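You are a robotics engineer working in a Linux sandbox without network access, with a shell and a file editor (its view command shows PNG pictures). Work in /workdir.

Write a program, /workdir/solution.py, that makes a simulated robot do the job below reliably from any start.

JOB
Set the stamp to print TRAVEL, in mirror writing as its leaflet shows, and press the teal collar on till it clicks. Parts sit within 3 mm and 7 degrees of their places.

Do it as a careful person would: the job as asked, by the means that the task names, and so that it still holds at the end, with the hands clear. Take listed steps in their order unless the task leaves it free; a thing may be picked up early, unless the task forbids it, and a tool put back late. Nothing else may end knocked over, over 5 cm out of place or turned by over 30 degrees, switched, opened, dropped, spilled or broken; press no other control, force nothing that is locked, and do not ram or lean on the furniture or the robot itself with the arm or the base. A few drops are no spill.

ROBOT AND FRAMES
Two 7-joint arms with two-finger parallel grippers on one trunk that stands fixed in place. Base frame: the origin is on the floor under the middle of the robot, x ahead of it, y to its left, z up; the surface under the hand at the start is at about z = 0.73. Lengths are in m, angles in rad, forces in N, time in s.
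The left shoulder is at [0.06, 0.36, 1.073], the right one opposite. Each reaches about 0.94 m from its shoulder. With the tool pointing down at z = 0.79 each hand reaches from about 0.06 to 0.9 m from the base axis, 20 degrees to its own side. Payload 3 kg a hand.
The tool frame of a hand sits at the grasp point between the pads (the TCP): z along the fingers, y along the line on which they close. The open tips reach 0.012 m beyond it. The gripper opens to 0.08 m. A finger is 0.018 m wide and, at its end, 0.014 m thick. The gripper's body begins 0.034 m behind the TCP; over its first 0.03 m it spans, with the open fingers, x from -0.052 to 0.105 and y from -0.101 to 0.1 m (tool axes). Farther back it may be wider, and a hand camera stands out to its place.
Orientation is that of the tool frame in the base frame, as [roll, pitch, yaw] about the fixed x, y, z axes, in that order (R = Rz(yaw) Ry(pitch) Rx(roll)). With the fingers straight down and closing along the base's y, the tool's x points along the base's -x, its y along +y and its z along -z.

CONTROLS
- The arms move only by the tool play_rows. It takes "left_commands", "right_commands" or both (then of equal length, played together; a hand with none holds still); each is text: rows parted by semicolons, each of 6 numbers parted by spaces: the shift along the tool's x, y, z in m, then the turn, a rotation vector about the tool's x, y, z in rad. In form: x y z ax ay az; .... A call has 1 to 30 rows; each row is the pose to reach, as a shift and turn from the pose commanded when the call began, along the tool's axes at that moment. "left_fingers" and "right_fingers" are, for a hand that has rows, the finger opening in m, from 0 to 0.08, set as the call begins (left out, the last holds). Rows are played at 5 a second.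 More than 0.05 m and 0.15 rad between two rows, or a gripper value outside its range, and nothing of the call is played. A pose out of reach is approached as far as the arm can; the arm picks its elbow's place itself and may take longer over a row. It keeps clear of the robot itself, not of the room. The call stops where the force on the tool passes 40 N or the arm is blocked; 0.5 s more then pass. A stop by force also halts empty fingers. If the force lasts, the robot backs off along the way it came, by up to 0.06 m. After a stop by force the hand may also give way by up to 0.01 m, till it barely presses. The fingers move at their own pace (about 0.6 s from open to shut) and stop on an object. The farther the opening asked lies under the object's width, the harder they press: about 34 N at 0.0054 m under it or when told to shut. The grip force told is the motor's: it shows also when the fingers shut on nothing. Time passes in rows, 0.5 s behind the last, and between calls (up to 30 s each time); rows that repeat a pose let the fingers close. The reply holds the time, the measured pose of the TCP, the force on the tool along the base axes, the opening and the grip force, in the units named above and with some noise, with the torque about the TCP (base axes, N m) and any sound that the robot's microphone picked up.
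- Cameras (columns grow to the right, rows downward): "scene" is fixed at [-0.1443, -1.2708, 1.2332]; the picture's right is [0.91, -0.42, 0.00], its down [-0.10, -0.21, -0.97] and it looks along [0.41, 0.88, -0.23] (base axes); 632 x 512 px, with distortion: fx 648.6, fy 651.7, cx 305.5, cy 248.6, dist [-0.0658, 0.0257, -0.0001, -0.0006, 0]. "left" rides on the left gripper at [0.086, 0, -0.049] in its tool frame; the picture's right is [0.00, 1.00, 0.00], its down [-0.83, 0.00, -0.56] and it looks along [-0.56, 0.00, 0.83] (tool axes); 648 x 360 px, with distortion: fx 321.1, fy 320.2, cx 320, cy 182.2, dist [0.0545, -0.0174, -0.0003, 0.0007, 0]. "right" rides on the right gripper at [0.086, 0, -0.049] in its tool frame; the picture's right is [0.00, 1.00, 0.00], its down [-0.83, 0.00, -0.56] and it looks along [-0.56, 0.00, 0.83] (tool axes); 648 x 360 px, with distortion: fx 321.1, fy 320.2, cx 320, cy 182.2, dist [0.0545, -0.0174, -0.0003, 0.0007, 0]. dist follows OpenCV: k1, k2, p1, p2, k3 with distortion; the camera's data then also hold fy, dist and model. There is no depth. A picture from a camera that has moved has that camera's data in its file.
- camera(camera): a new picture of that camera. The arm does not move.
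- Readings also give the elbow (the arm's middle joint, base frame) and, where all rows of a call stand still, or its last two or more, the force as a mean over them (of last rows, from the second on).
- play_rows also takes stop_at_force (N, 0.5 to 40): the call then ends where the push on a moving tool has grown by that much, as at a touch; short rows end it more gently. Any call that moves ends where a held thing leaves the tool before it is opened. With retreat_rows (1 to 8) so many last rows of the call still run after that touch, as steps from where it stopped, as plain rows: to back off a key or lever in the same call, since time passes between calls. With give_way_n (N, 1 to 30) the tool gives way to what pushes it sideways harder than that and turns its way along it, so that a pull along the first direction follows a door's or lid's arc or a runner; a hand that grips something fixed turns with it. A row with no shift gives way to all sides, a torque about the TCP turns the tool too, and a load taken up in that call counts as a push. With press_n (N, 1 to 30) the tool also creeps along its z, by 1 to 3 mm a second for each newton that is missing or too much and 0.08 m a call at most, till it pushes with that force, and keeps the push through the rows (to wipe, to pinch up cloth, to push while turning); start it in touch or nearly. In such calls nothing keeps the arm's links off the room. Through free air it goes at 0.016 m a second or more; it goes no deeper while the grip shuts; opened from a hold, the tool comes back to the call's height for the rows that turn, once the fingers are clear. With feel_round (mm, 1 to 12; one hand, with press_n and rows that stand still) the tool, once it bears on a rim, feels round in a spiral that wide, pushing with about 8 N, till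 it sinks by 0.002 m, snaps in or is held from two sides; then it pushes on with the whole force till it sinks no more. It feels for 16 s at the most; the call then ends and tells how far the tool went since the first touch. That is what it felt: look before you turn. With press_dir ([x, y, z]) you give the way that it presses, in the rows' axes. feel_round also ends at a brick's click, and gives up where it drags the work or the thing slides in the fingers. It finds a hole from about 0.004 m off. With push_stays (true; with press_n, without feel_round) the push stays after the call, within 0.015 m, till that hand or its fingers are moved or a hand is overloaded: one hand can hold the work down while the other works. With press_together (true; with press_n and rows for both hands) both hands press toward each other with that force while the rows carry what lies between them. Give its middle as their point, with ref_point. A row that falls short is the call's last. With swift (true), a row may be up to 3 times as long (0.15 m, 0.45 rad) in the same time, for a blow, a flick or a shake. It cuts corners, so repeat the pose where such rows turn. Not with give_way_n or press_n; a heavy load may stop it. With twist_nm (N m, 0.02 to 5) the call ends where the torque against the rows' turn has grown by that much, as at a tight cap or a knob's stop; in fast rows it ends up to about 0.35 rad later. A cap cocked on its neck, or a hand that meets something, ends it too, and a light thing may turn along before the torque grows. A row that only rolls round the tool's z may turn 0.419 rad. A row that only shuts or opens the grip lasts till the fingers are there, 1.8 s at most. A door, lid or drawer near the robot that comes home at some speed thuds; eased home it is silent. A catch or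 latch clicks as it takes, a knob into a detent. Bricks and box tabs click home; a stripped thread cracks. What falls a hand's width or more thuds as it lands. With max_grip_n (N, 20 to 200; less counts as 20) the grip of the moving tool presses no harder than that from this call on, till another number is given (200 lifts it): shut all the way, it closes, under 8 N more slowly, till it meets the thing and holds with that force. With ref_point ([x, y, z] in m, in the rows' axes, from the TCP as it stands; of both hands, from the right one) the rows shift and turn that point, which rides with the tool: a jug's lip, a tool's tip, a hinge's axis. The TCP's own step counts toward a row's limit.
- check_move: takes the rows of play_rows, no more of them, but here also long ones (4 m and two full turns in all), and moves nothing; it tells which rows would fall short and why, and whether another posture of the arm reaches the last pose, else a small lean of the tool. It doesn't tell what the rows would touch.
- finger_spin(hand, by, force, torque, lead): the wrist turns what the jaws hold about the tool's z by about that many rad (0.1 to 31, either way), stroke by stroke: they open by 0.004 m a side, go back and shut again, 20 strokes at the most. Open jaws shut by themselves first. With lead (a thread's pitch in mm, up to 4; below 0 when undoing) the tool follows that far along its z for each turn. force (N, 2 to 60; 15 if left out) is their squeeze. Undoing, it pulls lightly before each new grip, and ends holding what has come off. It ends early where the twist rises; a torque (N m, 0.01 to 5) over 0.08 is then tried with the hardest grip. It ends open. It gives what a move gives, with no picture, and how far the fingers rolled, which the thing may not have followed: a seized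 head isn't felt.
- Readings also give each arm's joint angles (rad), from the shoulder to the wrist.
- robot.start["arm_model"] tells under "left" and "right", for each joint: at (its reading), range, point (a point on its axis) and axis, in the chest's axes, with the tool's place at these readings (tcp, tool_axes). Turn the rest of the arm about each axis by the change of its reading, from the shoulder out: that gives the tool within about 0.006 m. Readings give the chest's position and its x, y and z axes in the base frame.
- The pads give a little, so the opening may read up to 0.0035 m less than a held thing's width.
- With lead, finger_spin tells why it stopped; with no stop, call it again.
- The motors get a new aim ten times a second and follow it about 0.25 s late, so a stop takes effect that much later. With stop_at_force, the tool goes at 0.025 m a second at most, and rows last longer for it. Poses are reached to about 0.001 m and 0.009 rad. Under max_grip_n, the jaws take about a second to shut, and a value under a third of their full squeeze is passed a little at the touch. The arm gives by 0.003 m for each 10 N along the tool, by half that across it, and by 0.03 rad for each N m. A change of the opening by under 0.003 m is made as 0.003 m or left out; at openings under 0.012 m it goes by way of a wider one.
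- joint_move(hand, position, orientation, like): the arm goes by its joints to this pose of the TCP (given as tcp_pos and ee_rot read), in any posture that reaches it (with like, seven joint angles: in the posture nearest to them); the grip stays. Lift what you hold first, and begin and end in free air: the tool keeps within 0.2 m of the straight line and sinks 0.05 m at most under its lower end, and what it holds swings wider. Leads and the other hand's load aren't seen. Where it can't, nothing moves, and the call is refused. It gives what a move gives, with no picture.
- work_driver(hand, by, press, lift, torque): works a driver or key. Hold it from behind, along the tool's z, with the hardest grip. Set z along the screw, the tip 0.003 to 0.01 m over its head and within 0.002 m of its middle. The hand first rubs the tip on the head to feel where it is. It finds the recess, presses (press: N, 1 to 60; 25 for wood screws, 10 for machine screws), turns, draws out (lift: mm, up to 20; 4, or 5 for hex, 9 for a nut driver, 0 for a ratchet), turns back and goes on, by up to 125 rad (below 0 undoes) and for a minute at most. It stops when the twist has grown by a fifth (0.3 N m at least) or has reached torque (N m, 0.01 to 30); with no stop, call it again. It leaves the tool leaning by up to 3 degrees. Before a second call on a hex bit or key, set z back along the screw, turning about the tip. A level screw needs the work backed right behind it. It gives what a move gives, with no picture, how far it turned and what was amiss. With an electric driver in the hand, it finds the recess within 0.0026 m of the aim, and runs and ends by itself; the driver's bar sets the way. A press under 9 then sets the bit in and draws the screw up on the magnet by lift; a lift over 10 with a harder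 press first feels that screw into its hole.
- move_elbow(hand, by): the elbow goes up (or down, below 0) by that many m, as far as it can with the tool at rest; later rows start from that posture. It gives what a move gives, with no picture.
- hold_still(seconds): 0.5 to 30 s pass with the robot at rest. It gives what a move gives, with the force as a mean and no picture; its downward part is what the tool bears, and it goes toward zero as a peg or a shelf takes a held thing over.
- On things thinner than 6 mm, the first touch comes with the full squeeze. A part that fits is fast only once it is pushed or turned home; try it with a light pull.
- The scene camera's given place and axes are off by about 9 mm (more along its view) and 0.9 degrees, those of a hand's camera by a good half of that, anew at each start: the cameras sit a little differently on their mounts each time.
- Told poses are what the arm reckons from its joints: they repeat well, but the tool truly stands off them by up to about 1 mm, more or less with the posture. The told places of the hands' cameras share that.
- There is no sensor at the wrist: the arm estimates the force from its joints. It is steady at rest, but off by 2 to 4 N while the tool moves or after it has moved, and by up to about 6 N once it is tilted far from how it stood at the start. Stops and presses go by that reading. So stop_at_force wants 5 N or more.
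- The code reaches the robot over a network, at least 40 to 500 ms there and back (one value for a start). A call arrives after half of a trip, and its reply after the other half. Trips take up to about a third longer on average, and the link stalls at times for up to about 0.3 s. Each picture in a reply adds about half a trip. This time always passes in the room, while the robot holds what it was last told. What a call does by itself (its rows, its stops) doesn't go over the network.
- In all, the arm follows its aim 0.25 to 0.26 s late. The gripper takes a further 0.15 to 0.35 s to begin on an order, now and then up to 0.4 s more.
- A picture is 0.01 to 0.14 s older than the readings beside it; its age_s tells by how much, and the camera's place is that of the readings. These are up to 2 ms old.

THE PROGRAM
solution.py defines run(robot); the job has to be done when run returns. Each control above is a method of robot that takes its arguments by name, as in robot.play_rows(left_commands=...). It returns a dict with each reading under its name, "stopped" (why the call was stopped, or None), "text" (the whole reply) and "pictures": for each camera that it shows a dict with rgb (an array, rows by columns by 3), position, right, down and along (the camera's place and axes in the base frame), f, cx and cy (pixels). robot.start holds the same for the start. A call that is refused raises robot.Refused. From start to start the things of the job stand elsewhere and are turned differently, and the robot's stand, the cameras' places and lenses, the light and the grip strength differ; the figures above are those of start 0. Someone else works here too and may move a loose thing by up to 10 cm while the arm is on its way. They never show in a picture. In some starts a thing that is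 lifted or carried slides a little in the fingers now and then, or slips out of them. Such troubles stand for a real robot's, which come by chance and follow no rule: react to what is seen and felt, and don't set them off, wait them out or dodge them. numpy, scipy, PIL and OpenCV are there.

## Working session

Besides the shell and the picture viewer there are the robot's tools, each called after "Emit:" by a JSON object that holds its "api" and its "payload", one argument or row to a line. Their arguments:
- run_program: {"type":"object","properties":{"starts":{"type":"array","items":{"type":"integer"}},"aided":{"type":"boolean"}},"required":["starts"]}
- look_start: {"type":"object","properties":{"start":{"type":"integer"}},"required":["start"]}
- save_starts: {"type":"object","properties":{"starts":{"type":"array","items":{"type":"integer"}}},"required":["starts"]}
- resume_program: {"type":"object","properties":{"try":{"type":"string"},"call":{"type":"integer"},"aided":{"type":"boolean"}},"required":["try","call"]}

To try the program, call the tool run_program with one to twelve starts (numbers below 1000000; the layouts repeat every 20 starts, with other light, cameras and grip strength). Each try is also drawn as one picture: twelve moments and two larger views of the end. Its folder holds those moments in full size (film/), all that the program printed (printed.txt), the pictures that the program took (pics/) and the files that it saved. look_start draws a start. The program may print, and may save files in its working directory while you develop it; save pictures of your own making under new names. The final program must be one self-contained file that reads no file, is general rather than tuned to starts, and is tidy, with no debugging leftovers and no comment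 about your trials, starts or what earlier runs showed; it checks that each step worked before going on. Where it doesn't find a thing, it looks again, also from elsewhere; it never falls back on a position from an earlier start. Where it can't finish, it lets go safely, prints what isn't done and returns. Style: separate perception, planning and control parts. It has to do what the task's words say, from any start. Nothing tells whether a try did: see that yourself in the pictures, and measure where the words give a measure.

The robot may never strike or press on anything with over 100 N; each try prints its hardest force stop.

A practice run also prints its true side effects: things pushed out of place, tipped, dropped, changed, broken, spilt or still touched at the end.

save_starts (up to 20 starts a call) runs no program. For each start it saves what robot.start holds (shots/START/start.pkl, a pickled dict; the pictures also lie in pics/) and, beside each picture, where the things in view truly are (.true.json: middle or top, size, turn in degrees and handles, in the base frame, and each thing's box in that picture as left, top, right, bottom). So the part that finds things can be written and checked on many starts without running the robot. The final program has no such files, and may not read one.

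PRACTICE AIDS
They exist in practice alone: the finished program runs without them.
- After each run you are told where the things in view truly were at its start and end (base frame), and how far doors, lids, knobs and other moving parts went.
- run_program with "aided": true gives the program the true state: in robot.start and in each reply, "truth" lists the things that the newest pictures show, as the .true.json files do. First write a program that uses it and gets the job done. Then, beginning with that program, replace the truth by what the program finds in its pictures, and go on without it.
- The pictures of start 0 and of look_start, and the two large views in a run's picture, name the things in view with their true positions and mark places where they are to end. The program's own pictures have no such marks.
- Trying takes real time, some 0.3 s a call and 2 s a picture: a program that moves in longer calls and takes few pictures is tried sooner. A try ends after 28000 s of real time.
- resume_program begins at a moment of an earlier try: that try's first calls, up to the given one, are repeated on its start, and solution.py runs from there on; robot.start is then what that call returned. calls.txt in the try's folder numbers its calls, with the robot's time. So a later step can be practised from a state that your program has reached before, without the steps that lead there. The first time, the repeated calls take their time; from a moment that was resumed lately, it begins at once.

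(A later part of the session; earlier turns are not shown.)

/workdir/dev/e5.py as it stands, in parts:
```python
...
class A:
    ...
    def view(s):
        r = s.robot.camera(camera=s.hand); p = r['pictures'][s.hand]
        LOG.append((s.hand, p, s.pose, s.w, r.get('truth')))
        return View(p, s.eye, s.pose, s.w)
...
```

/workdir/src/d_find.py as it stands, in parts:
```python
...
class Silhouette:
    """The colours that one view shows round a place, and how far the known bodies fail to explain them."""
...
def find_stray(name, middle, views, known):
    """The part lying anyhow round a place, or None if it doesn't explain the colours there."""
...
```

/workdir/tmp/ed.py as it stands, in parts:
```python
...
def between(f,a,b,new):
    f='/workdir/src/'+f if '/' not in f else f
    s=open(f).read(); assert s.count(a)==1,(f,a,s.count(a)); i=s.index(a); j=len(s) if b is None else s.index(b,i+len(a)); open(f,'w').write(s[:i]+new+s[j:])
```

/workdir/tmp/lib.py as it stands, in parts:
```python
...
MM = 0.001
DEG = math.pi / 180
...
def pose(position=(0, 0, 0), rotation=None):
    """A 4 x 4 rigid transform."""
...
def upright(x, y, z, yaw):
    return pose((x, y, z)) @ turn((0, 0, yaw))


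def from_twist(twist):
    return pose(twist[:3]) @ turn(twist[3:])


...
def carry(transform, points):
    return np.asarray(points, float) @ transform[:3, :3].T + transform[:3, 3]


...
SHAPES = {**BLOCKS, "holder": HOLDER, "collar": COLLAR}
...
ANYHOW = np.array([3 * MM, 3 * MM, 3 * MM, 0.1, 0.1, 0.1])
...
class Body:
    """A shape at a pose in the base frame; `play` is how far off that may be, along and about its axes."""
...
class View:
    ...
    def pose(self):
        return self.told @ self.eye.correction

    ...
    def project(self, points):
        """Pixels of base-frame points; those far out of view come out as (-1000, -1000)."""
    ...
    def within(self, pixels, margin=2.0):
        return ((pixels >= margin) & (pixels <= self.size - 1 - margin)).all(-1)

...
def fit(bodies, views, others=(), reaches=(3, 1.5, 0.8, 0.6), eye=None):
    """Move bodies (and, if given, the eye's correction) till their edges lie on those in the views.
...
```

```bash
cd /workdir && cat src/h_job.py
```

```text
# ======================================================================
# Control: the job
# ======================================================================

# Poses (x, y, z, heading in degrees) of the left tool; those of the right one are their mirror images.
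PARKED, READY = (0.42, 0.5, 1.08, -90), (0.46, -0.02, 0.93, 0)
SURVEY = ((0.48, 0.10, 1.06, 0), (0.46, 0.30, 0.96, 0), (0.44, 0.16, 0.95, 60),
          (0.40, 0.06, 0.95, 0), (0.44, 0.25, 0.95, -80), (0.46, 0.16, 0.95, -150))
SECOND_SURVEY = ((0.54, 0.20, 1.06, -10), (0.54, 0.40, 1.03, 0), (0.46, 0.34, 1.02, 60),
                 (0.34, 0.10, 1.00, 0), (0.50, 0.42, 1.02, -90), (0.50, 0.34, 1.00, -180))

PATIENCE = 30
NUDGES = ((0, 0), (0, 0.7), (0, -0.7), (0.7, 0), (-0.7, 0), (0.6, 1.2), (-0.6, -1.2), (-0.6, 1.2), (0.6, -1.2))


class GiveUp(Exception):
    """The job can't be finished."""


class Job:
    """Sets the stamp step by step.

    `locked` tells that the collar has clicked, `lost` is a body that has to be looked for, and `astray` tells
    that this failed, so that the whole table has to be looked over again.
    """

    def __init__(self, robot):
        self.arms = [Arm(robot, "left"), Arm(robot, "right")]
        self.scene = Scene()
        self.planner = Planner(self.scene, [arm.reach for arm in self.arms])
        self.surveys, self.locked, self.lost, self.astray = 0, False, None, False

    # ---- Moving about

    @staticmethod
    def mirrored(arm, x, y, z, heading):
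        return tool_pose(x, y * arm.reach.side, z, heading * DEG * arm.reach.side)

    def travel(self, target, opening=None):
        arm = self.arm
        load = arm.held.outline if arm.held else None
        way = self.planner.route(arm.reach, arm.aim, target, round(max(opening or 0, arm.opening), 2), load)
        if way is None:
            raise Setback("no way leads past the leaflet")
        arm.follow(way, opening)

    def swing(self, place):
        """Leave the table for one of the poses above it."""
        self.travel(self.mirrored(self.arm, *READY), 0.08)
        self.arm.swing_to(self.mirrored(self.arm, *place))

    def use(self, reach):
        """Work with that arm from now on, with the other one out of the way."""
        if reach is not self.arm.reach:
            self.swing(PARKED)
            self.arm, = (arm for arm in self.arms if arm.reach is reach)
            self.arm.swing_to(self.mirrored(self.arm, *READY))
        elif self.arm.swung:
            self.swing(READY)

    # ---- Looking

    def look(self):
        view = self.arm.look()
        self.scene.note(view, self.arm.carried)
        return view

    def circle(self, place, heights, back):
        """Views of a place from all round."""
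        views = []
        for target in self.planner.views_round(self.arm.reach, place, heights, back):
            self.travel(target, None if self.arm.held else 0.08)
            views.append(self.look())
        return views

    def survey(self, wanted):
        """Look over the whole table with both hands, from more places if it isn't the first time."""
        views = []
        for arm in sorted(self.arms, key=lambda arm: arm is not self.arm):
            self.use(arm.reach)
            for place in SURVEY + (SECOND_SURVEY if self.surveys else ()):
                target = self.mirrored(arm, *place)
                if self.planner.can_be(arm.reach, target, 0.08):
                    self.travel(target, 0.08)
                    views.append(arm.look())
        self.surveys += 1
        self.scene.take_survey(views)
        if self.scene.table is not None and self.surveys > 1 and not self.scene.loose(wanted, doubtful=False):
            self.trace(wanted, views, (0.55, 0), 0.6)

    def look_round(self, body):
        """Look for a thing that is not where it was, from above that place."""
        self.use(self.planner.nearer_arm(body.middle, self.arm.reach) if self.arm.held is None else self.arm.reach)
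        views = self.circle(upright(*body.middle, yaw_of(body.pose)), (0.11 if self.arm.held else 0.19,), 0.05)
        if self.scene.search(body.name, views, self.arm.carried):
            return True
        return body.name != "holder" and self.trace(body.name, views, body.middle, 0.25)

    def trace(self, name, views, centre, reach):
        """Take a close look at whatever, in some views, may be a part that has fallen over or onto something."""
        scene = self.scene
        for middle in scene.lumps(name, views, centre, reach)[:3]:
            self.use(self.planner.nearer_arm(middle, self.arm.reach))
            close = self.circle(upright(*middle, self.arm.reach.bearing(middle)), (0.13, 0.10), 0.015)
            if scene.search(name, close) or scene.search_stray(name, middle, close):
                return True
        return False

    def confirm(self, body, view):
        """The body as a close view shows it, which has to be near where it was thought to be."""
        found = self.scene.measure(body, view)
        if found is None:
            raise Setback("the %s was not where it had been" % body.name, body)
        return found

    def calibrate(self):
        """Refine the camera's place on the hand by looking at the holder from all sides."""
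        arm, scene, views = self.arm, self.scene, []
        for target in self.planner.views_round(arm.reach, scene.holder.pose, (0.08, 0.12), 0.015):
            self.travel(target, 0.08)
            views.append(self.look())
            self.confirm(scene.holder, views[-1])
        holder, before = scene.holder.moved(levelled(scene.holder.pose, TABLE_Z)), arm.eye.correction
        agreement = sum(fit([holder, *scene.seated_parts()], views, scene.things(without=holder),
                            reaches=(3, 2, 1, 0.6, 0.6), eye=arm.eye), Agreement())
        checks = [scene.measure(holder, view) for view in views]
        if agreement.share < 0.55 or any(check is None or apart(check.pose, holder.pose) > MM for check in checks):
            arm.eye.correction = before
            raise Setback("the views of the holder disagree")
        arm.calibrated = True

    # ---- Taking and putting down

    def take(self, body, grasp):
        """Grip a thing that stands on the table, after a close look at what and where it is."""
        self.travel(raised(body.pose @ grasp.tool, HOVER), grasp.opening)
        view = self.look()
        if body.name in BLOCKS:
            seen = self.scene.loose(body.name)
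            if seen is None or apart(seen.pose, body.pose) > 6 * MM or angle_between(seen.pose, body.pose) > 0.2:
                raise Setback("the %s does not stand as it seemed to" % body.name, None if seen else body)
            body = seen
        body = self.confirm(body, view)
        body = body.moved(levelled(body.pose, TABLE_Z))
        self.arm.move(body.pose @ grasp.tool @ pose((0, 0, -APPROACH)))
        self.grip(body, grasp)

    def grip(self, body, grasp):
        """Feel the last of the way to a body, and close on it."""
        arm, target = self.arm, body.pose @ grasp.tool
        if not arm.feel((target - arm.pose)[:3, 3], 4 * MM):
            raise Setback("the fingers met something on the way to the %s" % body.name, body)
        arm.settle(target, 0.6 * MM, 0.012)
        if not arm.shut(body, grasp):
            arm.release(grasp.opening)
            raise Setback("the fingers did not find the %s" % body.name, body)
        self.scene.forget(body)

    def put_down(self, place):
        """Carry the held thing to a pose on the table and let it go there."""
        arm = self.arm
        target = place @ inverse(arm.held.pose)
        self.travel(raised(target, max(0.03, TRAVEL_Z - target[2, 3])))
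        if arm.lower_to(target[2, 3] + 0.008, 5 * MM):
            arm.lower_to(target[2, 3] - 0.003, 1.2 * MM, force=5.0)
        self.let_go(place)

    def let_go(self, place):
        """Open the hand, draw it back and see where the thing has come to rest."""
        arm, body = self.arm, self.arm.held.moved(place)
        arm.release(arm.grasp.opening)
        arm.rise(arm.aim[2, 3] + HOVER)
        if place[2, 2] > 0.99:
            view = self.look()
            if self.scene.loose(body.name) if body.name in BLOCKS else self.scene.search(body.name, [view]):
                return
        self.look_round(body)

    def shift(self, body):
        """Bring a thing to where the hand has room for it."""
        plan = self.planner.shifting(body, self.arm.reach)
        if plan is None:
            raise Setback("the hand has no room at the %s" % body.name, body)
        reach, grasp, place = plan
        self.use(reach)
        self.take(body, grasp)
        if body.name in BLOCKS:
            self.put_down(place)
        else:
            self.arm.play(reach.sweep(self.arm.aim, raised(place @ grasp.tool, 0.5 * MM), 0.005), stop_at_force=20)
            self.let_go(place)

    def retrieve(self, stray):
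        """Pick up a part that lies anyhow and put it on a free part of the table, turning it toward upright."""
        plan = self.planner.righting(stray, self.arm.reach)
        if plan is None:
            raise Setback("the hand has no room at the %s" % stray.name, stray)
        reach, body, grasp, place = plan
        self.use(reach)
        self.travel(body.pose @ grasp.tool @ pose((0, 0, -APPROACH)), grasp.opening)
        self.grip(body, grasp)
        self.arm.rise(self.arm.aim[2, 3] + 0.04)
        self.put_down(place)

    def empty_hand(self):
        """Put down what the hand still holds, or note that it has slipped out, and draw the hand back."""
        arm = self.arm
        if arm.held and not arm.still_holds:
            self.lost = arm.carried
            arm.release(arm.grasp.opening)
        arm.rise()
        if arm.held:
            place = self.planner.clearing(arm.reach, arm.carried, arm.grasp, lean_of(arm.aim), self.scene.things())
            self.put_down(arm.taken_from if place is None else place)

    def recover(self):
        """Get the hand empty, and find again what is lost. What isn't found nearby is left to a survey."""
        self.empty_hand()
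        if self.lost:
            self.scene.forget(self.lost)
            self.astray, self.lost = not self.look_round(self.lost), None

    # ---- Setting the parts

    def line_up(self, name):
        """Bring the held part over the holder and see exactly how both lie."""
        arm, scene = self.arm, self.scene
        for _ in range(3):
            if not self.planner.can_seat(arm.reach, name, arm.grasp, scene.holder):
                raise Setback("the hand has no room at the holder")
            self.travel(self.planner.staging(arm.reach, name, arm.grasp, scene.holder))
            view = self.look()
            if scene.measure(scene.holder, view, arm.carried):
                break
            self.look_round(scene.holder)
        else:
            raise Setback("the holder is not to be seen", scene.holder)
        seen = measure_held(arm.carried, view, scene.things())
        if seen is None:
            raise Setback("the %s has slid in the fingers" % name)
        slide = to_twist(inverse(arm.carried.pose) @ seen.pose)
        if abs(slide[4]) > 0.12 or name in BLOCKS and (abs(slide[0]) > 2.5 * MM or abs(slide[2]) > 5 * MM):
            raise Setback("the %s has slid in the fingers" % name)
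        if name == "collar":
            arm.held = arm.held.moved(inverse(arm.pose) @ seen.pose)
        elif abs(slide[2]) > 1.2 * MM:
            arm.held = arm.held.moved(arm.held.pose @ pose((0, 0, slide[2])))

    def tool_for(self, x, y, z):
        """The tool's pose that holds the part at a place (mm) in the holder's frame."""
        return self.scene.holder.pose @ pose(np.multiply((x, y, z), MM)) @ inverse(self.arm.held.pose)

    def part_height(self):
        return (inverse(self.scene.holder.pose) @ self.arm.carried.pose)[2, 3] / MM

    def enter(self, x, start, end, attempts):
        """Lower the held part from one height to another (mm) at x; where it meets a rim, try a little to the side."""
        arm = self.arm
        for along, across in NUDGES[:attempts]:
            arm.settle(self.tool_for(x + along, across, start))
            arm.lower_to(self.tool_for(x, 0, end)[2, 3], 1.2 * MM)
            if not arm.still_holds:
                break
            if self.part_height() < 0.4 * start + 0.6 * end:
                return
            arm.move(raised(arm.aim, (start - self.part_height()) * MM), 0.004)
        raise Setback("the %s does not go in" % arm.held.name)

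    def seat_block(self, letter):
        """Lower the held block beside its neighbour, and push it up to that one."""
        arm, last = self.arm, letter == WORD[-1]
        x = SLOT_X[letter] - (0 if last else 2.5)
        clear = POCKET_FLOOR + BLOCK_HEIGHT + 3
        arm.move(self.tool_for(x, 0, clear + 6))
        arm.move(self.tool_for(x, 0, clear), 0.004)
        self.enter(x, clear, HOLDER_SIZE[2] + 4, attempts=5)
        self.enter(x, HOLDER_SIZE[2] + 4, POCKET_FLOOR + 0.5, attempts=len(NUDGES))
        along = self.scene.holder.pose[:3, 0]
        for _ in range(0 if last else 3):
            if arm.feel(along * (along @ (self.tool_for(SLOT_X[letter] + 0.5, 0, 0) - arm.pose)[:3, 3]), MM, force=9.0):
                break
        arm.release(0.03)

    def seat_collar(self):
        """Lower the held collar over the blocks and onto the pins, and press it till it clicks."""
        arm = self.arm
        clear = POCKET_FLOOR + BLOCK_HEIGHT + 2
        arm.move(self.tool_for(0.7, 0, clear + 12))
        arm.move(self.tool_for(0.7, 0, clear), 0.004)
        self.enter(0.7, clear, PIN_TOP + 1.5, attempts=len(NUDGES))
        arm.clicked = False
        self.enter(0, PIN_TOP + 1.5, HOLDER_SIZE[2] + 2.5, attempts=len(NUDGES))
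        self.press(24.0)
        arm.release(0.058)
        self.locked = arm.clicked

    def press_with_tips(self):
        """Press on the collar's two bars, with a fingertip on each side of the blocks."""
        arm, scene = self.arm, self.scene
        top = scene.holder.pose @ SEATS["collar"] @ pose((0, 0, COLLAR_SIZE[2] * MM + FINGERTIP))
        target = tool_pose(*top[:3, 3], heading_of(scene.holder.pose @ arm.grasp.tool))
        self.travel(raised(target, APPROACH), 0.028)
        arm.clicked = False
        arm.lower_to(target[2, 3], 1.5 * MM)
        self.press(34.0)
        self.locked = arm.clicked

    def press(self, limit):
        """Push down till the collar has clicked, or with that force at most, and ease off again."""
        arm = self.arm
        for _ in range(30):
            if arm.clicked or arm.force[2] > limit or not arm.play([raised(arm.aim, -MM)]):
                break
        if arm.clicked:
            arm.play([raised(arm.aim, -MM)])
        arm.play([raised(arm.aim, max(0.0, arm.pose[2, 3] - arm.aim[2, 3]))])

    def inspect(self):
        """See that the parts sit in the holder as they should. One that doesn't has to come out again."""
        arm, scene = self.arm, self.scene
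        arm.rise()
        over = tool_pose(*scene.holder.pose[:2, 3], TRAVEL_Z + 0.02, heading_of(arm.aim)) @ pose((0.015, 0, 0))
        self.travel(over)
        view = self.look()
        if scene.measure(scene.holder, view) and not scene.misplaced([view]):
            return
        views = self.circle(scene.holder.pose, (0.10, 0.13), 0.015)
        scene.search("holder", views)
        wrong = scene.misplaced(views)
        if wrong and self.locked:
            raise GiveUp("the %s does not sit as it should under the collar" % wrong[0])
        if wrong:
            raise Setback("the %s does not sit as it should" % wrong[0], scene.unseat(wrong[0]))

    def set_part(self, name):
        """One go at getting a part into the holder; it may only get the part or the holder to a better place."""
        scene = self.scene
        part = scene.loose(name)
        if not self.planner.workable(scene.holder):
            self.shift(scene.holder)
            return
        plan = self.planner.setting(part, self.arm.reach)
        if plan is None:
            self.shift(part)
            return
        self.use(plan[0])
        if not self.arm.calibrated:
            self.calibrate()
            return
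        self.take(part, plan[1])
        self.line_up(name)
        if name == "collar":
            self.seat_collar()
        else:
            self.seat_block(name)
        scene.seated.append(name)
        self.inspect()

    # ---- The whole job

    @property
    def missing(self):
        return [name for name in SEATS if name not in self.scene.seated]

    def step(self):
        """Do the next thing that is needed."""
        scene = self.scene
        if scene.strays:
            self.retrieve(max(scene.strays.values(), key=lambda stray: (stray.name == "collar", stray.lowest)))
        elif not self.missing:
            self.press_with_tips()
            self.inspect()
        elif scene.table is None or self.astray or scene.loose(self.missing[0]) is None:
            self.astray = False
            self.survey(self.missing[0])
        else:
            self.set_part(self.missing[0])

    def assemble(self):
        right = self.arms[1]
        right.move(self.mirrored(right, *PARKED))
        upset, fewest, patience = False, len(SEATS), PATIENCE
        while upset or not self.locked:
            fewest, patience = (len(self.missing), PATIENCE) if len(self.missing) < fewest else (fewest, patience - 1)
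            if patience == 0:
                raise GiveUp("no headway in %d steps" % PATIENCE)
            try:
                if upset:
                    self.recover()
                else:
                    self.step()
                upset = False
            except Setback as setback:
                print("Again, as %s." % setback)
                upset, self.lost = True, setback.lost or self.lost

    def withdraw(self):
        """Leave the table with empty hands."""
        self.empty_hand()
        self.swing(PARKED)


def run(robot):
    job = Job(robot)
    try:
        job.assemble()
        print("The stamp is set to %s and its collar has clicked." % WORD)
    except (GiveUp, Setback, robot.Refused) as trouble:
        undone = ["%s is not in place" % name for name in job.missing] + ["the collar has not clicked"] * (not job.locked)
        print("Not done: %s." % "; ".join([*undone, str(trouble)]))
    try:
        job.withdraw()
    except (Setback, robot.Refused) as trouble:
        print("The hand stays where it is, as %s." % trouble)
```

```bash
cd /workdir && cat dev/dbg.py dev/inj.py dev/off.py tmp/v5.py dev/t11.py dev/t12.py tmp/ev.sh tmp/ed.py build.py; ls runs
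```

```text
import pickle as _pk, traceback as _tb, time as _tm
np.set_printoptions(precision=2, suppress=True, linewidth=220)
_LOG, _TR, _OUT, _J = [], {}, [], []
def _p(*a): _OUT.append(' '.join(str(x) for x in a))
_print = print
def print(*a): _print(*a); _p('>>', *a)
class _Spy:
    def __init__(s, robot): s._r = robot; s.start = robot.start; s.Refused = robot.Refused; s.n = 0; s.t = 0
    def __getattr__(s, name):
        f = getattr(s._r, name)
        def call(**kw):
            r = f(**kw); s.n += 1; s.t = r.get('time_s', s.t)
            arm = _J[0].arm
            for t in r.get('truth') or []:
                k = t['name']; c = np.array(t['centre']); v = (t['centre'], t['yaw'], t['tilt'])
                if 'hub' in k: continue
                short = k[7].upper() if k.startswith('letter') else k.split()[-1]
                if arm.held and arm.held.name == short:
                    T = arm.pose if name == 'camera' else pose(r[arm.hand + '_tcp_pos'], Rotation.from_euler('xyz', r[arm.hand + '_ee_rot']).as_matrix())
                    rel = carry(inverse(T), c) * 1000; old = _TR.get('rel')
                    if old is None or old[0] is not arm.grasp or np.abs(rel - old[1]).max() > 1.6 or abs(t['tilt'] - old[2]) > 2:
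                        _p('     #%d t %.0f in hand' % (s.n, s.t), short, rel.round(1), 'tilt', t['tilt']); _TR['rel'] = (arm.grasp, rel, t['tilt'])
                    _TR[k] = None
                elif k not in _TR: _TR[k] = v
                elif _TR[k] is None or np.abs(c - _TR[k][0]).max() > 0.0015 or abs(wrap(v[1] - _TR[k][1], 360)) > 2 or abs(v[2] - _TR[k][2]) > 2:
                    _p('     #%d t %.0f truth' % (s.n, s.t), short, v); _TR[k] = v
            if name != 'camera' and max(abs(r[h + '_joint angles'][2]) for h in ('left', 'right')) > 2.0: _p('     q3', [r[h + '_joint angles'][2] for h in ('left', 'right')], r['left_elbow'], r['right_elbow'])
            if name == 'joint_move' and np.abs(np.array(r[kw['hand'] + '_joint angles']) - kw['like']).max() > 0.2: _p('   joint move', np.array(r[kw['hand'] + '_joint angles']), np.array(kw['like']))
            if name == 'camera':
                a = [a for a in _J[0].arms if a.hand == kw['camera']][0]; p = dict(r['pictures'][a.hand])
                _LOG.append((a.hand, p, a.pose, round(a.opening, 3), r.get('truth'), s.n, a.eye.correction, a.held and (a.held.name, a.held.pose), _J[0].scene.holder and _J[0].scene.holder.pose))
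                _TR['pic'] = '#%d p%d' % (s.n, len(_LOG) - 1)
            else:
                extra = [l for l in r['text'].split('\n') if not l.startswith(('left', 'right', 'chest', 'time_s', 'stops so', 'stopped in'))]
                if r['stopped'] or extra or _TR.get('loud'):
                    h = 'left' if 'left_commands' in kw else 'right'
                    _p('   #%d t %.0f' % (s.n, s.t), 'z %.1f' % (r[h + '_tcp_pos'][2] * 1000 - 730), 'F', r[h + '_ft_force'], 'w', r[h + '_grip_width'], (r['stopped'] or '')[:75], extra or '')
            return r
        return call
def _wrap(cls, name, after=None, before=None):
    f = getattr(cls, name)
    def g(s, *a, **k):
        if before: _p(before(s, *a, **k))
        r = f(s, *a, **k)
        if after: _p(after(s, r, *a, **k))
        return r
    setattr(cls, name, g)
_xy = lambda P: '(%.4f %.4f %.1f yaw %.1f)' % (P[0, 3], P[1, 3], P[2, 3] * 1000 - 730, yaw_of(P) / DEG)
_wrap(Job, 'set_part', before=lambda s, n: '== %s #%d t %.0f' % (n, s.arm.robot.n, s.arm.robot.t))
_wrap(Job, 'take', before=lambda s, b, g: ' take %s %s %s heading %.0f cost %.1f' % (s.arm.hand, b.name, _xy(b.pose), heading_of(g.tool) / DEG, g.cost))
_wrap(Job, 'put_down', before=lambda s, p: ' put down ' + _xy(p))
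_wrap(Job, 'calibrate', before=lambda s: ' calibrate ' + s.arm.hand, after=lambda s, r: '  eye %s' % (to_twist(s.arm.eye.correction) * 1000))
_wrap(Job, 'survey', after=lambda s, r, w: ' survey ' + ' '.join(b.name + _xy(b.pose) for b in s.scene.things()))
_wrap(Job, 'look_round', before=lambda s, b: ' look round ' + b.name)
_wrap(Job, 'enter', after=lambda s, r, *a, **k: '  entered %s' % (to_twist(inverse(s.scene.holder.pose) @ s.arm.carried.pose) * 1000))
_wrap(Job, 'press', before=lambda s, l: _TR.update(loud=1) or '  press', after=lambda s, r, l: _TR.update(loud=0) or '  pressed clicked %s' % s.arm.clicked)
_st = lambda b: 'None' if b is None else '%s mid %s up %s low %.1f' % (b.name, (b.middle * 1000).round(0), b.pose[2, :3], b.lowest * 1000)
_wrap(Scene, 'lumps', after=lambda s, r, *a: '  lumps %s %s' % (_TR.get('pic'), [(m * 1000).round(0).tolist() for m in r]))
_wrap(Scene, 'search_stray', after=lambda s, r, *a: '  stray ' + _st(r))
_wrap(Scene, 'misplaced', after=lambda s, r, v: '  misplaced %s' % r)
_wrap(Planner, 'righting', after=lambda s, r, b, f: ' righting ' + ('None' if r is None else 'side %d axis %d lean %.0f -> %.0f z %.0f cost %.1f to %s' % (r[0].side, np.abs(r[2].tool[:3, 1]).argmax(), lean_of(r[1].pose @ r[2].tool) / DEG, lean_of(r[3] @ r[2].tool) / DEG, (r[1].pose @ r[2].tool)[2, 3] * 1000 - 730, r[2].cost, _st(r[1].moved(r[3])))))
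_wrap(Job, 'grip', after=lambda s, r, b, g: '  width %.4f' % s.arm.opening)
_fit = fit
def fit(bodies, views, *a, **k):
    before = [b.pose for b in bodies]; r = _fit(bodies, views, *a, **k)
    if len(views) == 1 or k.get('eye') or bodies[0].play is SEATED:
        _p('    fit', _TR.get('pic'), 'm %.2f' % sum(r, Agreement()).merit, ' | '.join('%s %.2f %.2f n%d %s' % (b.name, q.share, q.ends, q.count, (to_twist(inverse(p) @ b.pose) * 1000).round(1)) if b is bodies[0] else '%s %.2f' % (b.name, q.letter) for b, q, p in zip(bodies, r, before)))
    return r
_init = Job.__init__
def _ji(s, robot): _J.append(s); _init(s, robot)
Job.__init__ = _ji
_run = run
def run(robot):
    t0 = _tm.process_time()
    try: _run(_Spy(robot))
    except Exception: print(_tb.format_exc())
    _p('cpu %.0f' % (_tm.process_time() - t0))
    for e in _LOG: e[1]['rgb'] = cv2.imencode('.png', e[1]['rgb'])[1]
    _pk.dump(_LOG, open('log.pkl', 'wb')); open('trace.txt', 'w').write('\n'.join(_OUT) + '\n')

_line_up, _dropped, _rng = Job.line_up, set(), []
def _inj(s, name):
    arm = s.arm
    if not _rng: _rng.append(np.random.default_rng(int(arm.robot.start['pictures']['left']['rgb'].sum()) % 100000))
    rng = _rng[0]
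    if name not in _dropped:
        _dropped.add(name)
        if rng.random() < (0.8 if name == 'collar' else 0.55):
            goal = s.planner.staging(arm.reach, name, arm.grasp, s.scene.holder)
            mode = rng.choice(['carry', 'carry', 'tilt', 'over'])
            if mode == 'tilt': goal = goal @ turn((0, rng.choice([-1, 1]) * rng.uniform(0.3, 0.5), 0))
            if mode == 'over' and name == 'collar': goal = s.tool_for(rng.normal(0, 12), rng.normal(0, 12), 50)
            way = s.planner.route(arm.reach, arm.aim, goal, 0.03, arm.held.outline)
            cut = len(way) - 1 if mode == 'over' else int(len(way) * rng.uniform(0.35, 0.85))
            _p(' INJECT', name, mode, cut, len(way))
            arm.play(way[:cut]); arm.play(way[cut:cut + 5], fingers=0.07); arm.play([arm.aim], fingers=0.0)
            raise Setback('the %s was dropped for a test' % name)
    return _line_up(s, name)
Job.line_up = _inj
import sys,pickle,json,glob,os,time
sys.path.insert(0,'/workdir')
import build
open('/workdir/tmp/lib.py','w').write(build.source())
sys.path.insert(0,'/workdir/tmp')
from lib import *
import lib
np.set_printoptions(precision=2,suppress=True,linewidth=200)
def nominal(hand):
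    a=np.array([-0.562,0,0.827]);a/=np.linalg.norm(a);r=np.array([0,1.,0])
    return pose({'left':(0.0863,-0.0004,-0.0489),'right':(0.0848,-0.0024,-0.0493)}[hand],np.c_[r,np.cross(a,r),a])
def truth_bodies(truth):
    B={}
    for t in truth:
        n=t['name'];c=t['centre'];P=upright(c[0],c[1],t['foot_top_z'][0],t['yaw']*DEG)
        if n=='type holder':B['holder']=Body('holder',HOLDER,P)
        elif n=='locking collar':B['collar']=Body('collar',COLLAR,P)
        elif n.startswith('letter'):l=n[7].upper();B[l]=Body(l,BLOCKS[l],P)
    return B
def overlay(view,bodies,scale=3,reach=0.8,crop=None,gain=1.3,others=()):
    im=cv2.resize(np.clip(view.colours[:,:,::-1]*gain,0,255).astype('u1'),None,fx=scale,fy=scale,interpolation=cv2.INTER_CUBIC)
    for b in bodies:
        m=Matches(view,b,[o for o in [*bodies,*others] if o is not b],reach*MM)
        if not len(m.weights):continue
        px=view.project(carry(b.pose,m.local));ms=m.misses()
        for p,w,e in zip(px,m.weights,ms):
            q=tuple(np.round(((p+.5)*scale-.5)).astype(int))
            cv2.circle(im,q,1,(0,255,0) if w>.3 and abs(e)<1 else (255,0,255),-1)
    if crop is not None:
        c=view.project(np.array(crop[0]))*scale;x0=int(np.clip(c[0]-crop[1]/2,0,im.shape[1]-crop[1]));y0=int(np.clip(c[1]-crop[2]/2,0,im.shape[0]-crop[2]))
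        im=im[y0:y0+crop[2],x0:x0+crop[1]]
    return im[::-1,::-1].copy()
def tile(ims,cols,out):
    ims=list(ims)
    H=max(i.shape[0] for i in ims);W=max(i.shape[1] for i in ims)
    ims=[cv2.copyMakeBorder(i,0,H-i.shape[0],0,W-i.shape[1],0) for i in ims]
    while len(ims)%cols: ims.append(np.zeros_like(ims[0]))
    cv2.imwrite(out,np.vstack([np.hstack(ims[i:i+cols]) for i in range(0,len(ims),cols)]))
def load(run):
    L=pickle.load(open(run+'/log.pkl','rb'))
    for e in L:
        if e[1]['rgb'].ndim<3: e[1]['rgb']=cv2.imdecode(e[1]['rgb'],1)
    eyes={'left':Eye(),'right':Eye()}
    V=[View(e[1],eyes[e[0]],e[2],e[3]) for e in L]
    B={};leaf=None
    for e in L:
        B.update(truth_bodies(e[4] or []))
        for t in e[4] or []:
            if t['name']=='stamp leaflet':
                a=t['yaw']*DEG+math.pi/2;leaf=upright(t['centre'][0],t['centre'][1],TABLE_Z,a)@pose((-.1015,0,0))
    return V,B,leaf,eyes,L
RUNS=sorted(glob.glob('/workdir/runs/00[67]_*'))
def layout(s):
    th=[t for c in ('scene','left','right') for t in json.load(open(f'/workdir/shots/{s}/pics/000_{c}.true.json'))['things']]
    B=truth_bodies(th);lf=None
    for t in th:
        if t['name']=='stamp leaflet':
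            P=upright(t['centre'][0],t['centre'][1],TABLE_Z,t['yaw']*DEG+math.pi/2)@pose((-.1015,0,0));lf=Leaflet(*P[:2,3],yaw_of(P))
    if lf is None and s==13:
        P=upright(.799,.205,TABLE_Z,10*DEG)@pose((-.1015,0,0));lf=Leaflet(*P[:2,3],yaw_of(P))
    return B,lf
import sys; sys.path.insert(0,'/workdir/dev')
from off import *
def case(run,last,name,seated):
    V,B,leaf,eyes,L=load(run); vs=V[last-3:last+1]; vs[0].eye.correction=L[last][6]
    T={}
    for e in L[:last+1]: T.update(truth_bodies(e[4] or []))
    H=Body('holder',HOLDER,L[last][8]); known=[H]+[Body(k,BLOCKS[k],H.pose@SEATS[k]) for k in seated]+[b for k,b in T.items() if k not in (name,'holder',*seated)]
    t=[t for e in L[last-3:last+1] for t in e[4] if t['name'].startswith('letter '+name.lower())][-1]
    m=find_lumps(BLOCKS[name],np.array(t['centre']),0.047,vs,known,Leaflet(*leaf[:2,3],yaw_of(leaf)))[0]
    b=find_stray(name,m,vs,known); print(t['centre'],t['yaw'],t['tilt'],m*1000,b.middle*1000,b.pose[2,:3],b.lowest)
    ims=[]
    for v in vs:
        im=overlay(v,[],scale=4,crop=(b.middle,480,400))
        full=cv2.resize(np.clip(v.colours[:,:,::-1]*1.3,0,255).astype('u1'),None,fx=4,fy=4,interpolation=cv2.INTER_CUBIC)
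        P=carry(b.pose,b.shape.points); sh=v.cast(unit(P-v.origin),[b,*known])[0]>np.linalg.norm(P-v.origin,axis=1)-.001
        for p in v.project(P[sh]): cv2.circle(full,tuple(np.round((p+.5)*4-.5).astype(int)),1,(0,255,0),-1)
        c=v.project(b.middle)*4; x0=int(np.clip(c[0]-240,0,full.shape[1]-480)); y0=int(np.clip(c[1]-200,0,full.shape[0]-400))
        ims.append(full[y0:y0+400,x0:x0+480][::-1,::-1].copy())
    return ims
if __name__=='__main__':
    r='/workdir/runs/016_start133'
    tile(case(r,50,'R','T')+case(r,58,'R','T')+case(r,66,'R','T')+case('/workdir/runs/016_start139',29,'R','T'),4,'/workdir/tmp/a.png')
from off import *
# the planner on all true layouts
for s in range(20):
    B,lf=layout(s);sc=Scene();sc.leaflet=lf;sc.holder=B['holder'];sc.collar=B['collar']
    loose={k:b for k,b in B.items() if len(k)==1}
    class Sg:
        def __init__(s,b): s.b=b;s.letter=b.name
        def block(s,l): return s.b
    sc.table=cv2.convexHull(np.float32([b.pose[:2,3] for b in B.values()]))
    R=[Reach(1),Reach(-1)];P=Planner(sc,R);fav=R[1];out=[];t0=time.time();nm=lambda r:'LR'[R.index(r)]
    for name in SEATS:
        for k in range(4):
            sc.sightings=[Sg(b) for b in loose.values()];part=sc.collar if name=='collar' else loose[name]
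            plan=P.workable(sc.holder) and P.setting(part,fav)
            if plan:
                fav=plan[0];out.append(name[0]+nm(fav).lower());sc.seated.append(name);loose.pop(name,0)
                if P.route(fav,part.pose@plan[1].tool,P.staging(fav,name,plan[1],sc.holder),.03,part.moved(inverse(plan[1].tool)).outline) is None: out.append('NOROUTE')
                break
            b=part if P.workable(sc.holder) else sc.holder
            plan=P.shifting(b,fav)
            if plan is None: out.append('[FAIL %s]'%b.name);break
            fav=plan[0];out.append('[%s %s c%.1f %.0fmm %.0fd]'%(b.name,nm(fav),plan[1].cost,apart(b.pose,plan[2])*1000,angle_between(b.pose,plan[2])/DEG))
            if P.route(fav,b.pose@plan[1].tool,plan[2]@plan[1].tool,.03) is None: out.append('NOROUTE')
            b.pose=plan[2]
    print(s,' '.join(out),'%.1fs'%(time.time()-t0),flush=True)
from off import *
# righting on the true layouts: a block dropped at random in a random rest
rng=np.random.default_rng(int(sys.argv[1]) if len(sys.argv)>1 else 0)
RESTS={'x+':(1,0,0),'x-':(-1,0,0),'y+':(0,.987,-.16),'y-':(0,-.987,-.16),'down':(0,0,-1),'up':(0,0,1)}
def rest(name,up,xy,yaw):
    b=Body(name,BLOCKS[name],turn((0,0,yaw))@pose(rotation=Rotation.align_vectors([(0,0,1)],[up])[0].as_matrix()))
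    b.pose=pose((*(np.array(xy)-b.middle[:2]),-b.lowest))@b.pose; return b
def settle(b):
    k=max(RESTS,key=lambda k:np.dot(RESTS[k],b.pose[2,:3])); w=b.pose[:3,:3]@unit(np.array(RESTS[k],float))
    m=b.middle; short=math.acos(min(1,w[2]))/DEG
    b=b.moved(pose(m)@pose(rotation=Rotation.align_vectors([(0,0,1)],[w])[0].as_matrix())@pose(-m)@b.pose); b.pose=raised(b.pose,-b.lowest); return k,b,short
class Sg:
    trusted=True
    def __init__(s,b): s.b=b;s.letter=b.name
    def block(s,l): return s.b
for s in range(20):
    B,lf=layout(s);sc=Scene();sc.leaflet=lf;sc.holder=B['holder'];sc.collar=B['collar']
    sc.table=cv2.convexHull(np.float32([b.pose[:2,3] for b in B.values()]))
    R=[Reach(1),Reach(-1)];P=Planner(sc,R);nm=lambda r:'LR'[R.index(r)]
    for trial in range(3):
        name=WORD[rng.integers(6)]; sc.strays={}
        sc.sightings=[Sg(b) for k,b in B.items() if len(k)==1 and k!=name]
        while 1:
            k=list(RESTS)[rng.integers(5)]; u=rng.random(); xy=B[name].pose[:2,3]*u+(1-u)*B['holder'].pose[:2,3]+rng.normal(0,.03,2)
            b=rest(name,RESTS[k],xy,rng.uniform(0,6.28))
            if min(t.distance(b.outline) for t in sc.things())>0 and lf.clearance(b.outline).min()>0: break
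        out=[k]; fav=P.nearer_arm(b.middle,R[0]); t0=time.time()
        for step in range(6):
            sc.strays={name:b}; plan=P.righting(b,fav)
            if plan is None: out.append('FAIL lf %.0f near %.0f'%(lf.clearance(b.middle)*1000,1000*min(t.distance(b.outline) for t in sc.things(b)))); break
            fav,sq,g,place=plan; t1,t2=sq.pose@g.tool,place@g.tool
            k,nb,short=settle(sq.moved(place))
            out.append('[%s ax%d %.0f>%.0f z%.0f %.0fmm sh%.0f] %s'%(nm(fav),np.abs(g.tool[:3,1]).argmax(),lean_of(t1)/DEG,lean_of(t2)/DEG,t1[2,3]*1000-730,apart(t1,t2)*1000,short,k)); b=nb
            if P.route(fav,t1,t2,.03,sq.moved(inverse(g.tool)).outline) is None: out.append('NOROUTE')
            if k=='up': break
        print(s,name,' '.join(out),'%.1fs'%(time.time()-t0),flush=True)
#!/bin/bash
# events of a run
for d in /workdir/runs/$1*; do echo "##### $(basename $d) $(tail -1 $d/trace.txt)"; python3 - $d <<'P'
import sys,re
L=open(sys.argv[1]+'/trace.txt').read().split('\n');last=None
for i,l in enumerate(L):
    show=l.startswith('>>') or 'heard' in l or 'look round' in l or 'q3' in l or 'leant' in l or 'joint move' in l or l.startswith((' INJ',' righting','  stray','  lumps')) or ('misplaced' in l and '[]' not in l)
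    if ' in hand ' in l:
        show|=last is not None; last=l
    if l.startswith((' take','==')): last=None
    if ' truth ' in l and not any(k in ' '.join(L[max(0,i-3):i]) for k in ('entered','pressed','stopped in row')): show=True
    if 'stopped in row' in l and not re.search(r'z (2[234]|3[56])\.',l): show=True
    if l.startswith(' survey') and i>3: l=' survey';show=True
    if show: print(l[:170])
P
done
def sub(f,a,b):
    f='/workdir/src/'+f if '/' not in f else f
    s=open(f).read(); assert s.count(a)==1,(f,a,s.count(a)); open(f,'w').write(s.replace(a,b))
def between(f,a,b,new):
    f='/workdir/src/'+f if '/' not in f else f
    s=open(f).read(); assert s.count(a)==1,(f,a,s.count(a)); i=s.index(a); j=len(s) if b is None else s.index(b,i+len(a)); open(f,'w').write(s[:i]+new+s[j:])
import sys,glob
def source(parts=None):
    out=''
    for f in sorted(glob.glob('/workdir/src/[a-z]_*.py')):
        if parts and f.split('/')[-1][0] not in parts: continue
        out+=open(f).read()
    return out.replace('#GLYPHS\n',open('/workdir/src/glyphs.py').read())
if __name__=='__main__':
    s=source()
    for f in sys.argv[1:]: s+='\n\n'+open(f).read()
    open('/workdir/solution.py','w').write(s)
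    compile(s,'solution.py','exec')
002_start0
003_start0
004_start15
005_start15
006_start100
006_start101
007_start102
007_start103
007_start105
007_start107
007_start108
007_start109
007_start110
007_start112
007_start113
007_start116
007_start117
007_start119
008_start115
009_start135
010_start135
011_start135
012_start120
012_start122
012_start134
012_start138
013_start120
013_start134
014_start121
014_start122
014_start123
014_start124
014_start125
014_start126
014_start127
014_start128
015_start129
015_start130
016_start131
016_start132
016_start133
016_start136
016_start137
016_start139
```

```bash
cd /workdir && cp -r src tmp/src_ctx4 && cat > tmp/p1.py <<'E'
import sys; sys.path.insert(0,'/workdir/tmp')
from ed import *
between('d_find.py','def find_stray(name, middle, views, known):',None,'''def find_stray(name, middle, views, known):
    """The part lying anyhow round a place, or None if it doesn't explain the colours there."""
    shape = SHAPES[name]
    views = [view for view in views if view.within(view.project(middle))]
    silhouettes = [Silhouette(view, shape, middle, known) for view in views]
    rests = [pose(rotation=Rotation.align_vectors([(0, 0, 1)], [up])[0].as_matrix())
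             for up in itertools.product((-1, 0, 1), repeat=3) if 0 < np.abs(up).sum() < 3]
    options = {"initial_simplex": np.vstack([np.zeros(6), np.diag([4 * MM] * 3 + [0.2] * 3)]), "maxfev": 160}

    def misfit(place):
        sunk = max(0.0, -Body(name, shape, place).lowest - MM) / MM
        return 10 * sunk ** 2 - sum(silhouette.gain(place)[0] for silhouette in silhouettes)

    def refined(start):
        def moved(twist):
            return start @ pose(shape.middle) @ from_twist(twist) @ pose(-shape.middle)

        twist = minimize(lambda twist: misfit(moved(twist)), np.zeros(6), method="Nelder-Mead", options=options).x
        body = Body(name, shape, moved(twist), ANYHOW)
        fit([body], views, known)
        return body.pose

    found = []
    for count in (6, 6):
        starts = [min((upright(*middle, yaw * DEG) @ rest @ pose(-shape.middle) for yaw in range(0, 360, 15)), key=misfit)
                  for rest in rests]
        found += [refined(start) for start in sorted(starts, key=misfit)[:count] + found[:1]]
        found.sort(key=misfit)
        middle = carry(found[0], shape.middle)
    best = min(found[0], refined(found[0]), key=misfit)
    gain, rays = sum((silhouette.gain(best) for silhouette in silhouettes), np.zeros(2))
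    return Body(name, shape, best, ANYHOW) if gain > 0.45 * max(rays, 150) else None
''')
E
python3 tmp/p1.py && time python3 tmp/v5.py
```

```text
[0.468, 0.116, 0.76] 127.0 69 [470.71 123.91 758.2 ] [468.06 116.25 759.24] [ 0.   -0.94  0.35] 0.011803685059053382
[0.467, 0.116, 0.759] 141.0 72 [468.19 121.39 757.71] [466.38 117.78 759.31] [-0.11  0.95  0.28] 0.011715499605257973
[0.466, 0.118, 0.759] 151.0 75 [468.13 123.93 758.26] [466.25 118.44 758.77] [ 0.   -0.96  0.26] 0.012060243276878269
[0.439, 0.058, 0.756] 103.0 71 [439.79  57.   754.63] [439.11  57.61 755.04] [-0.93 -0.15  0.32] 0.01139377099747152
real	0m37.162s
user	0m36.953s
sys	0m0.444s
```

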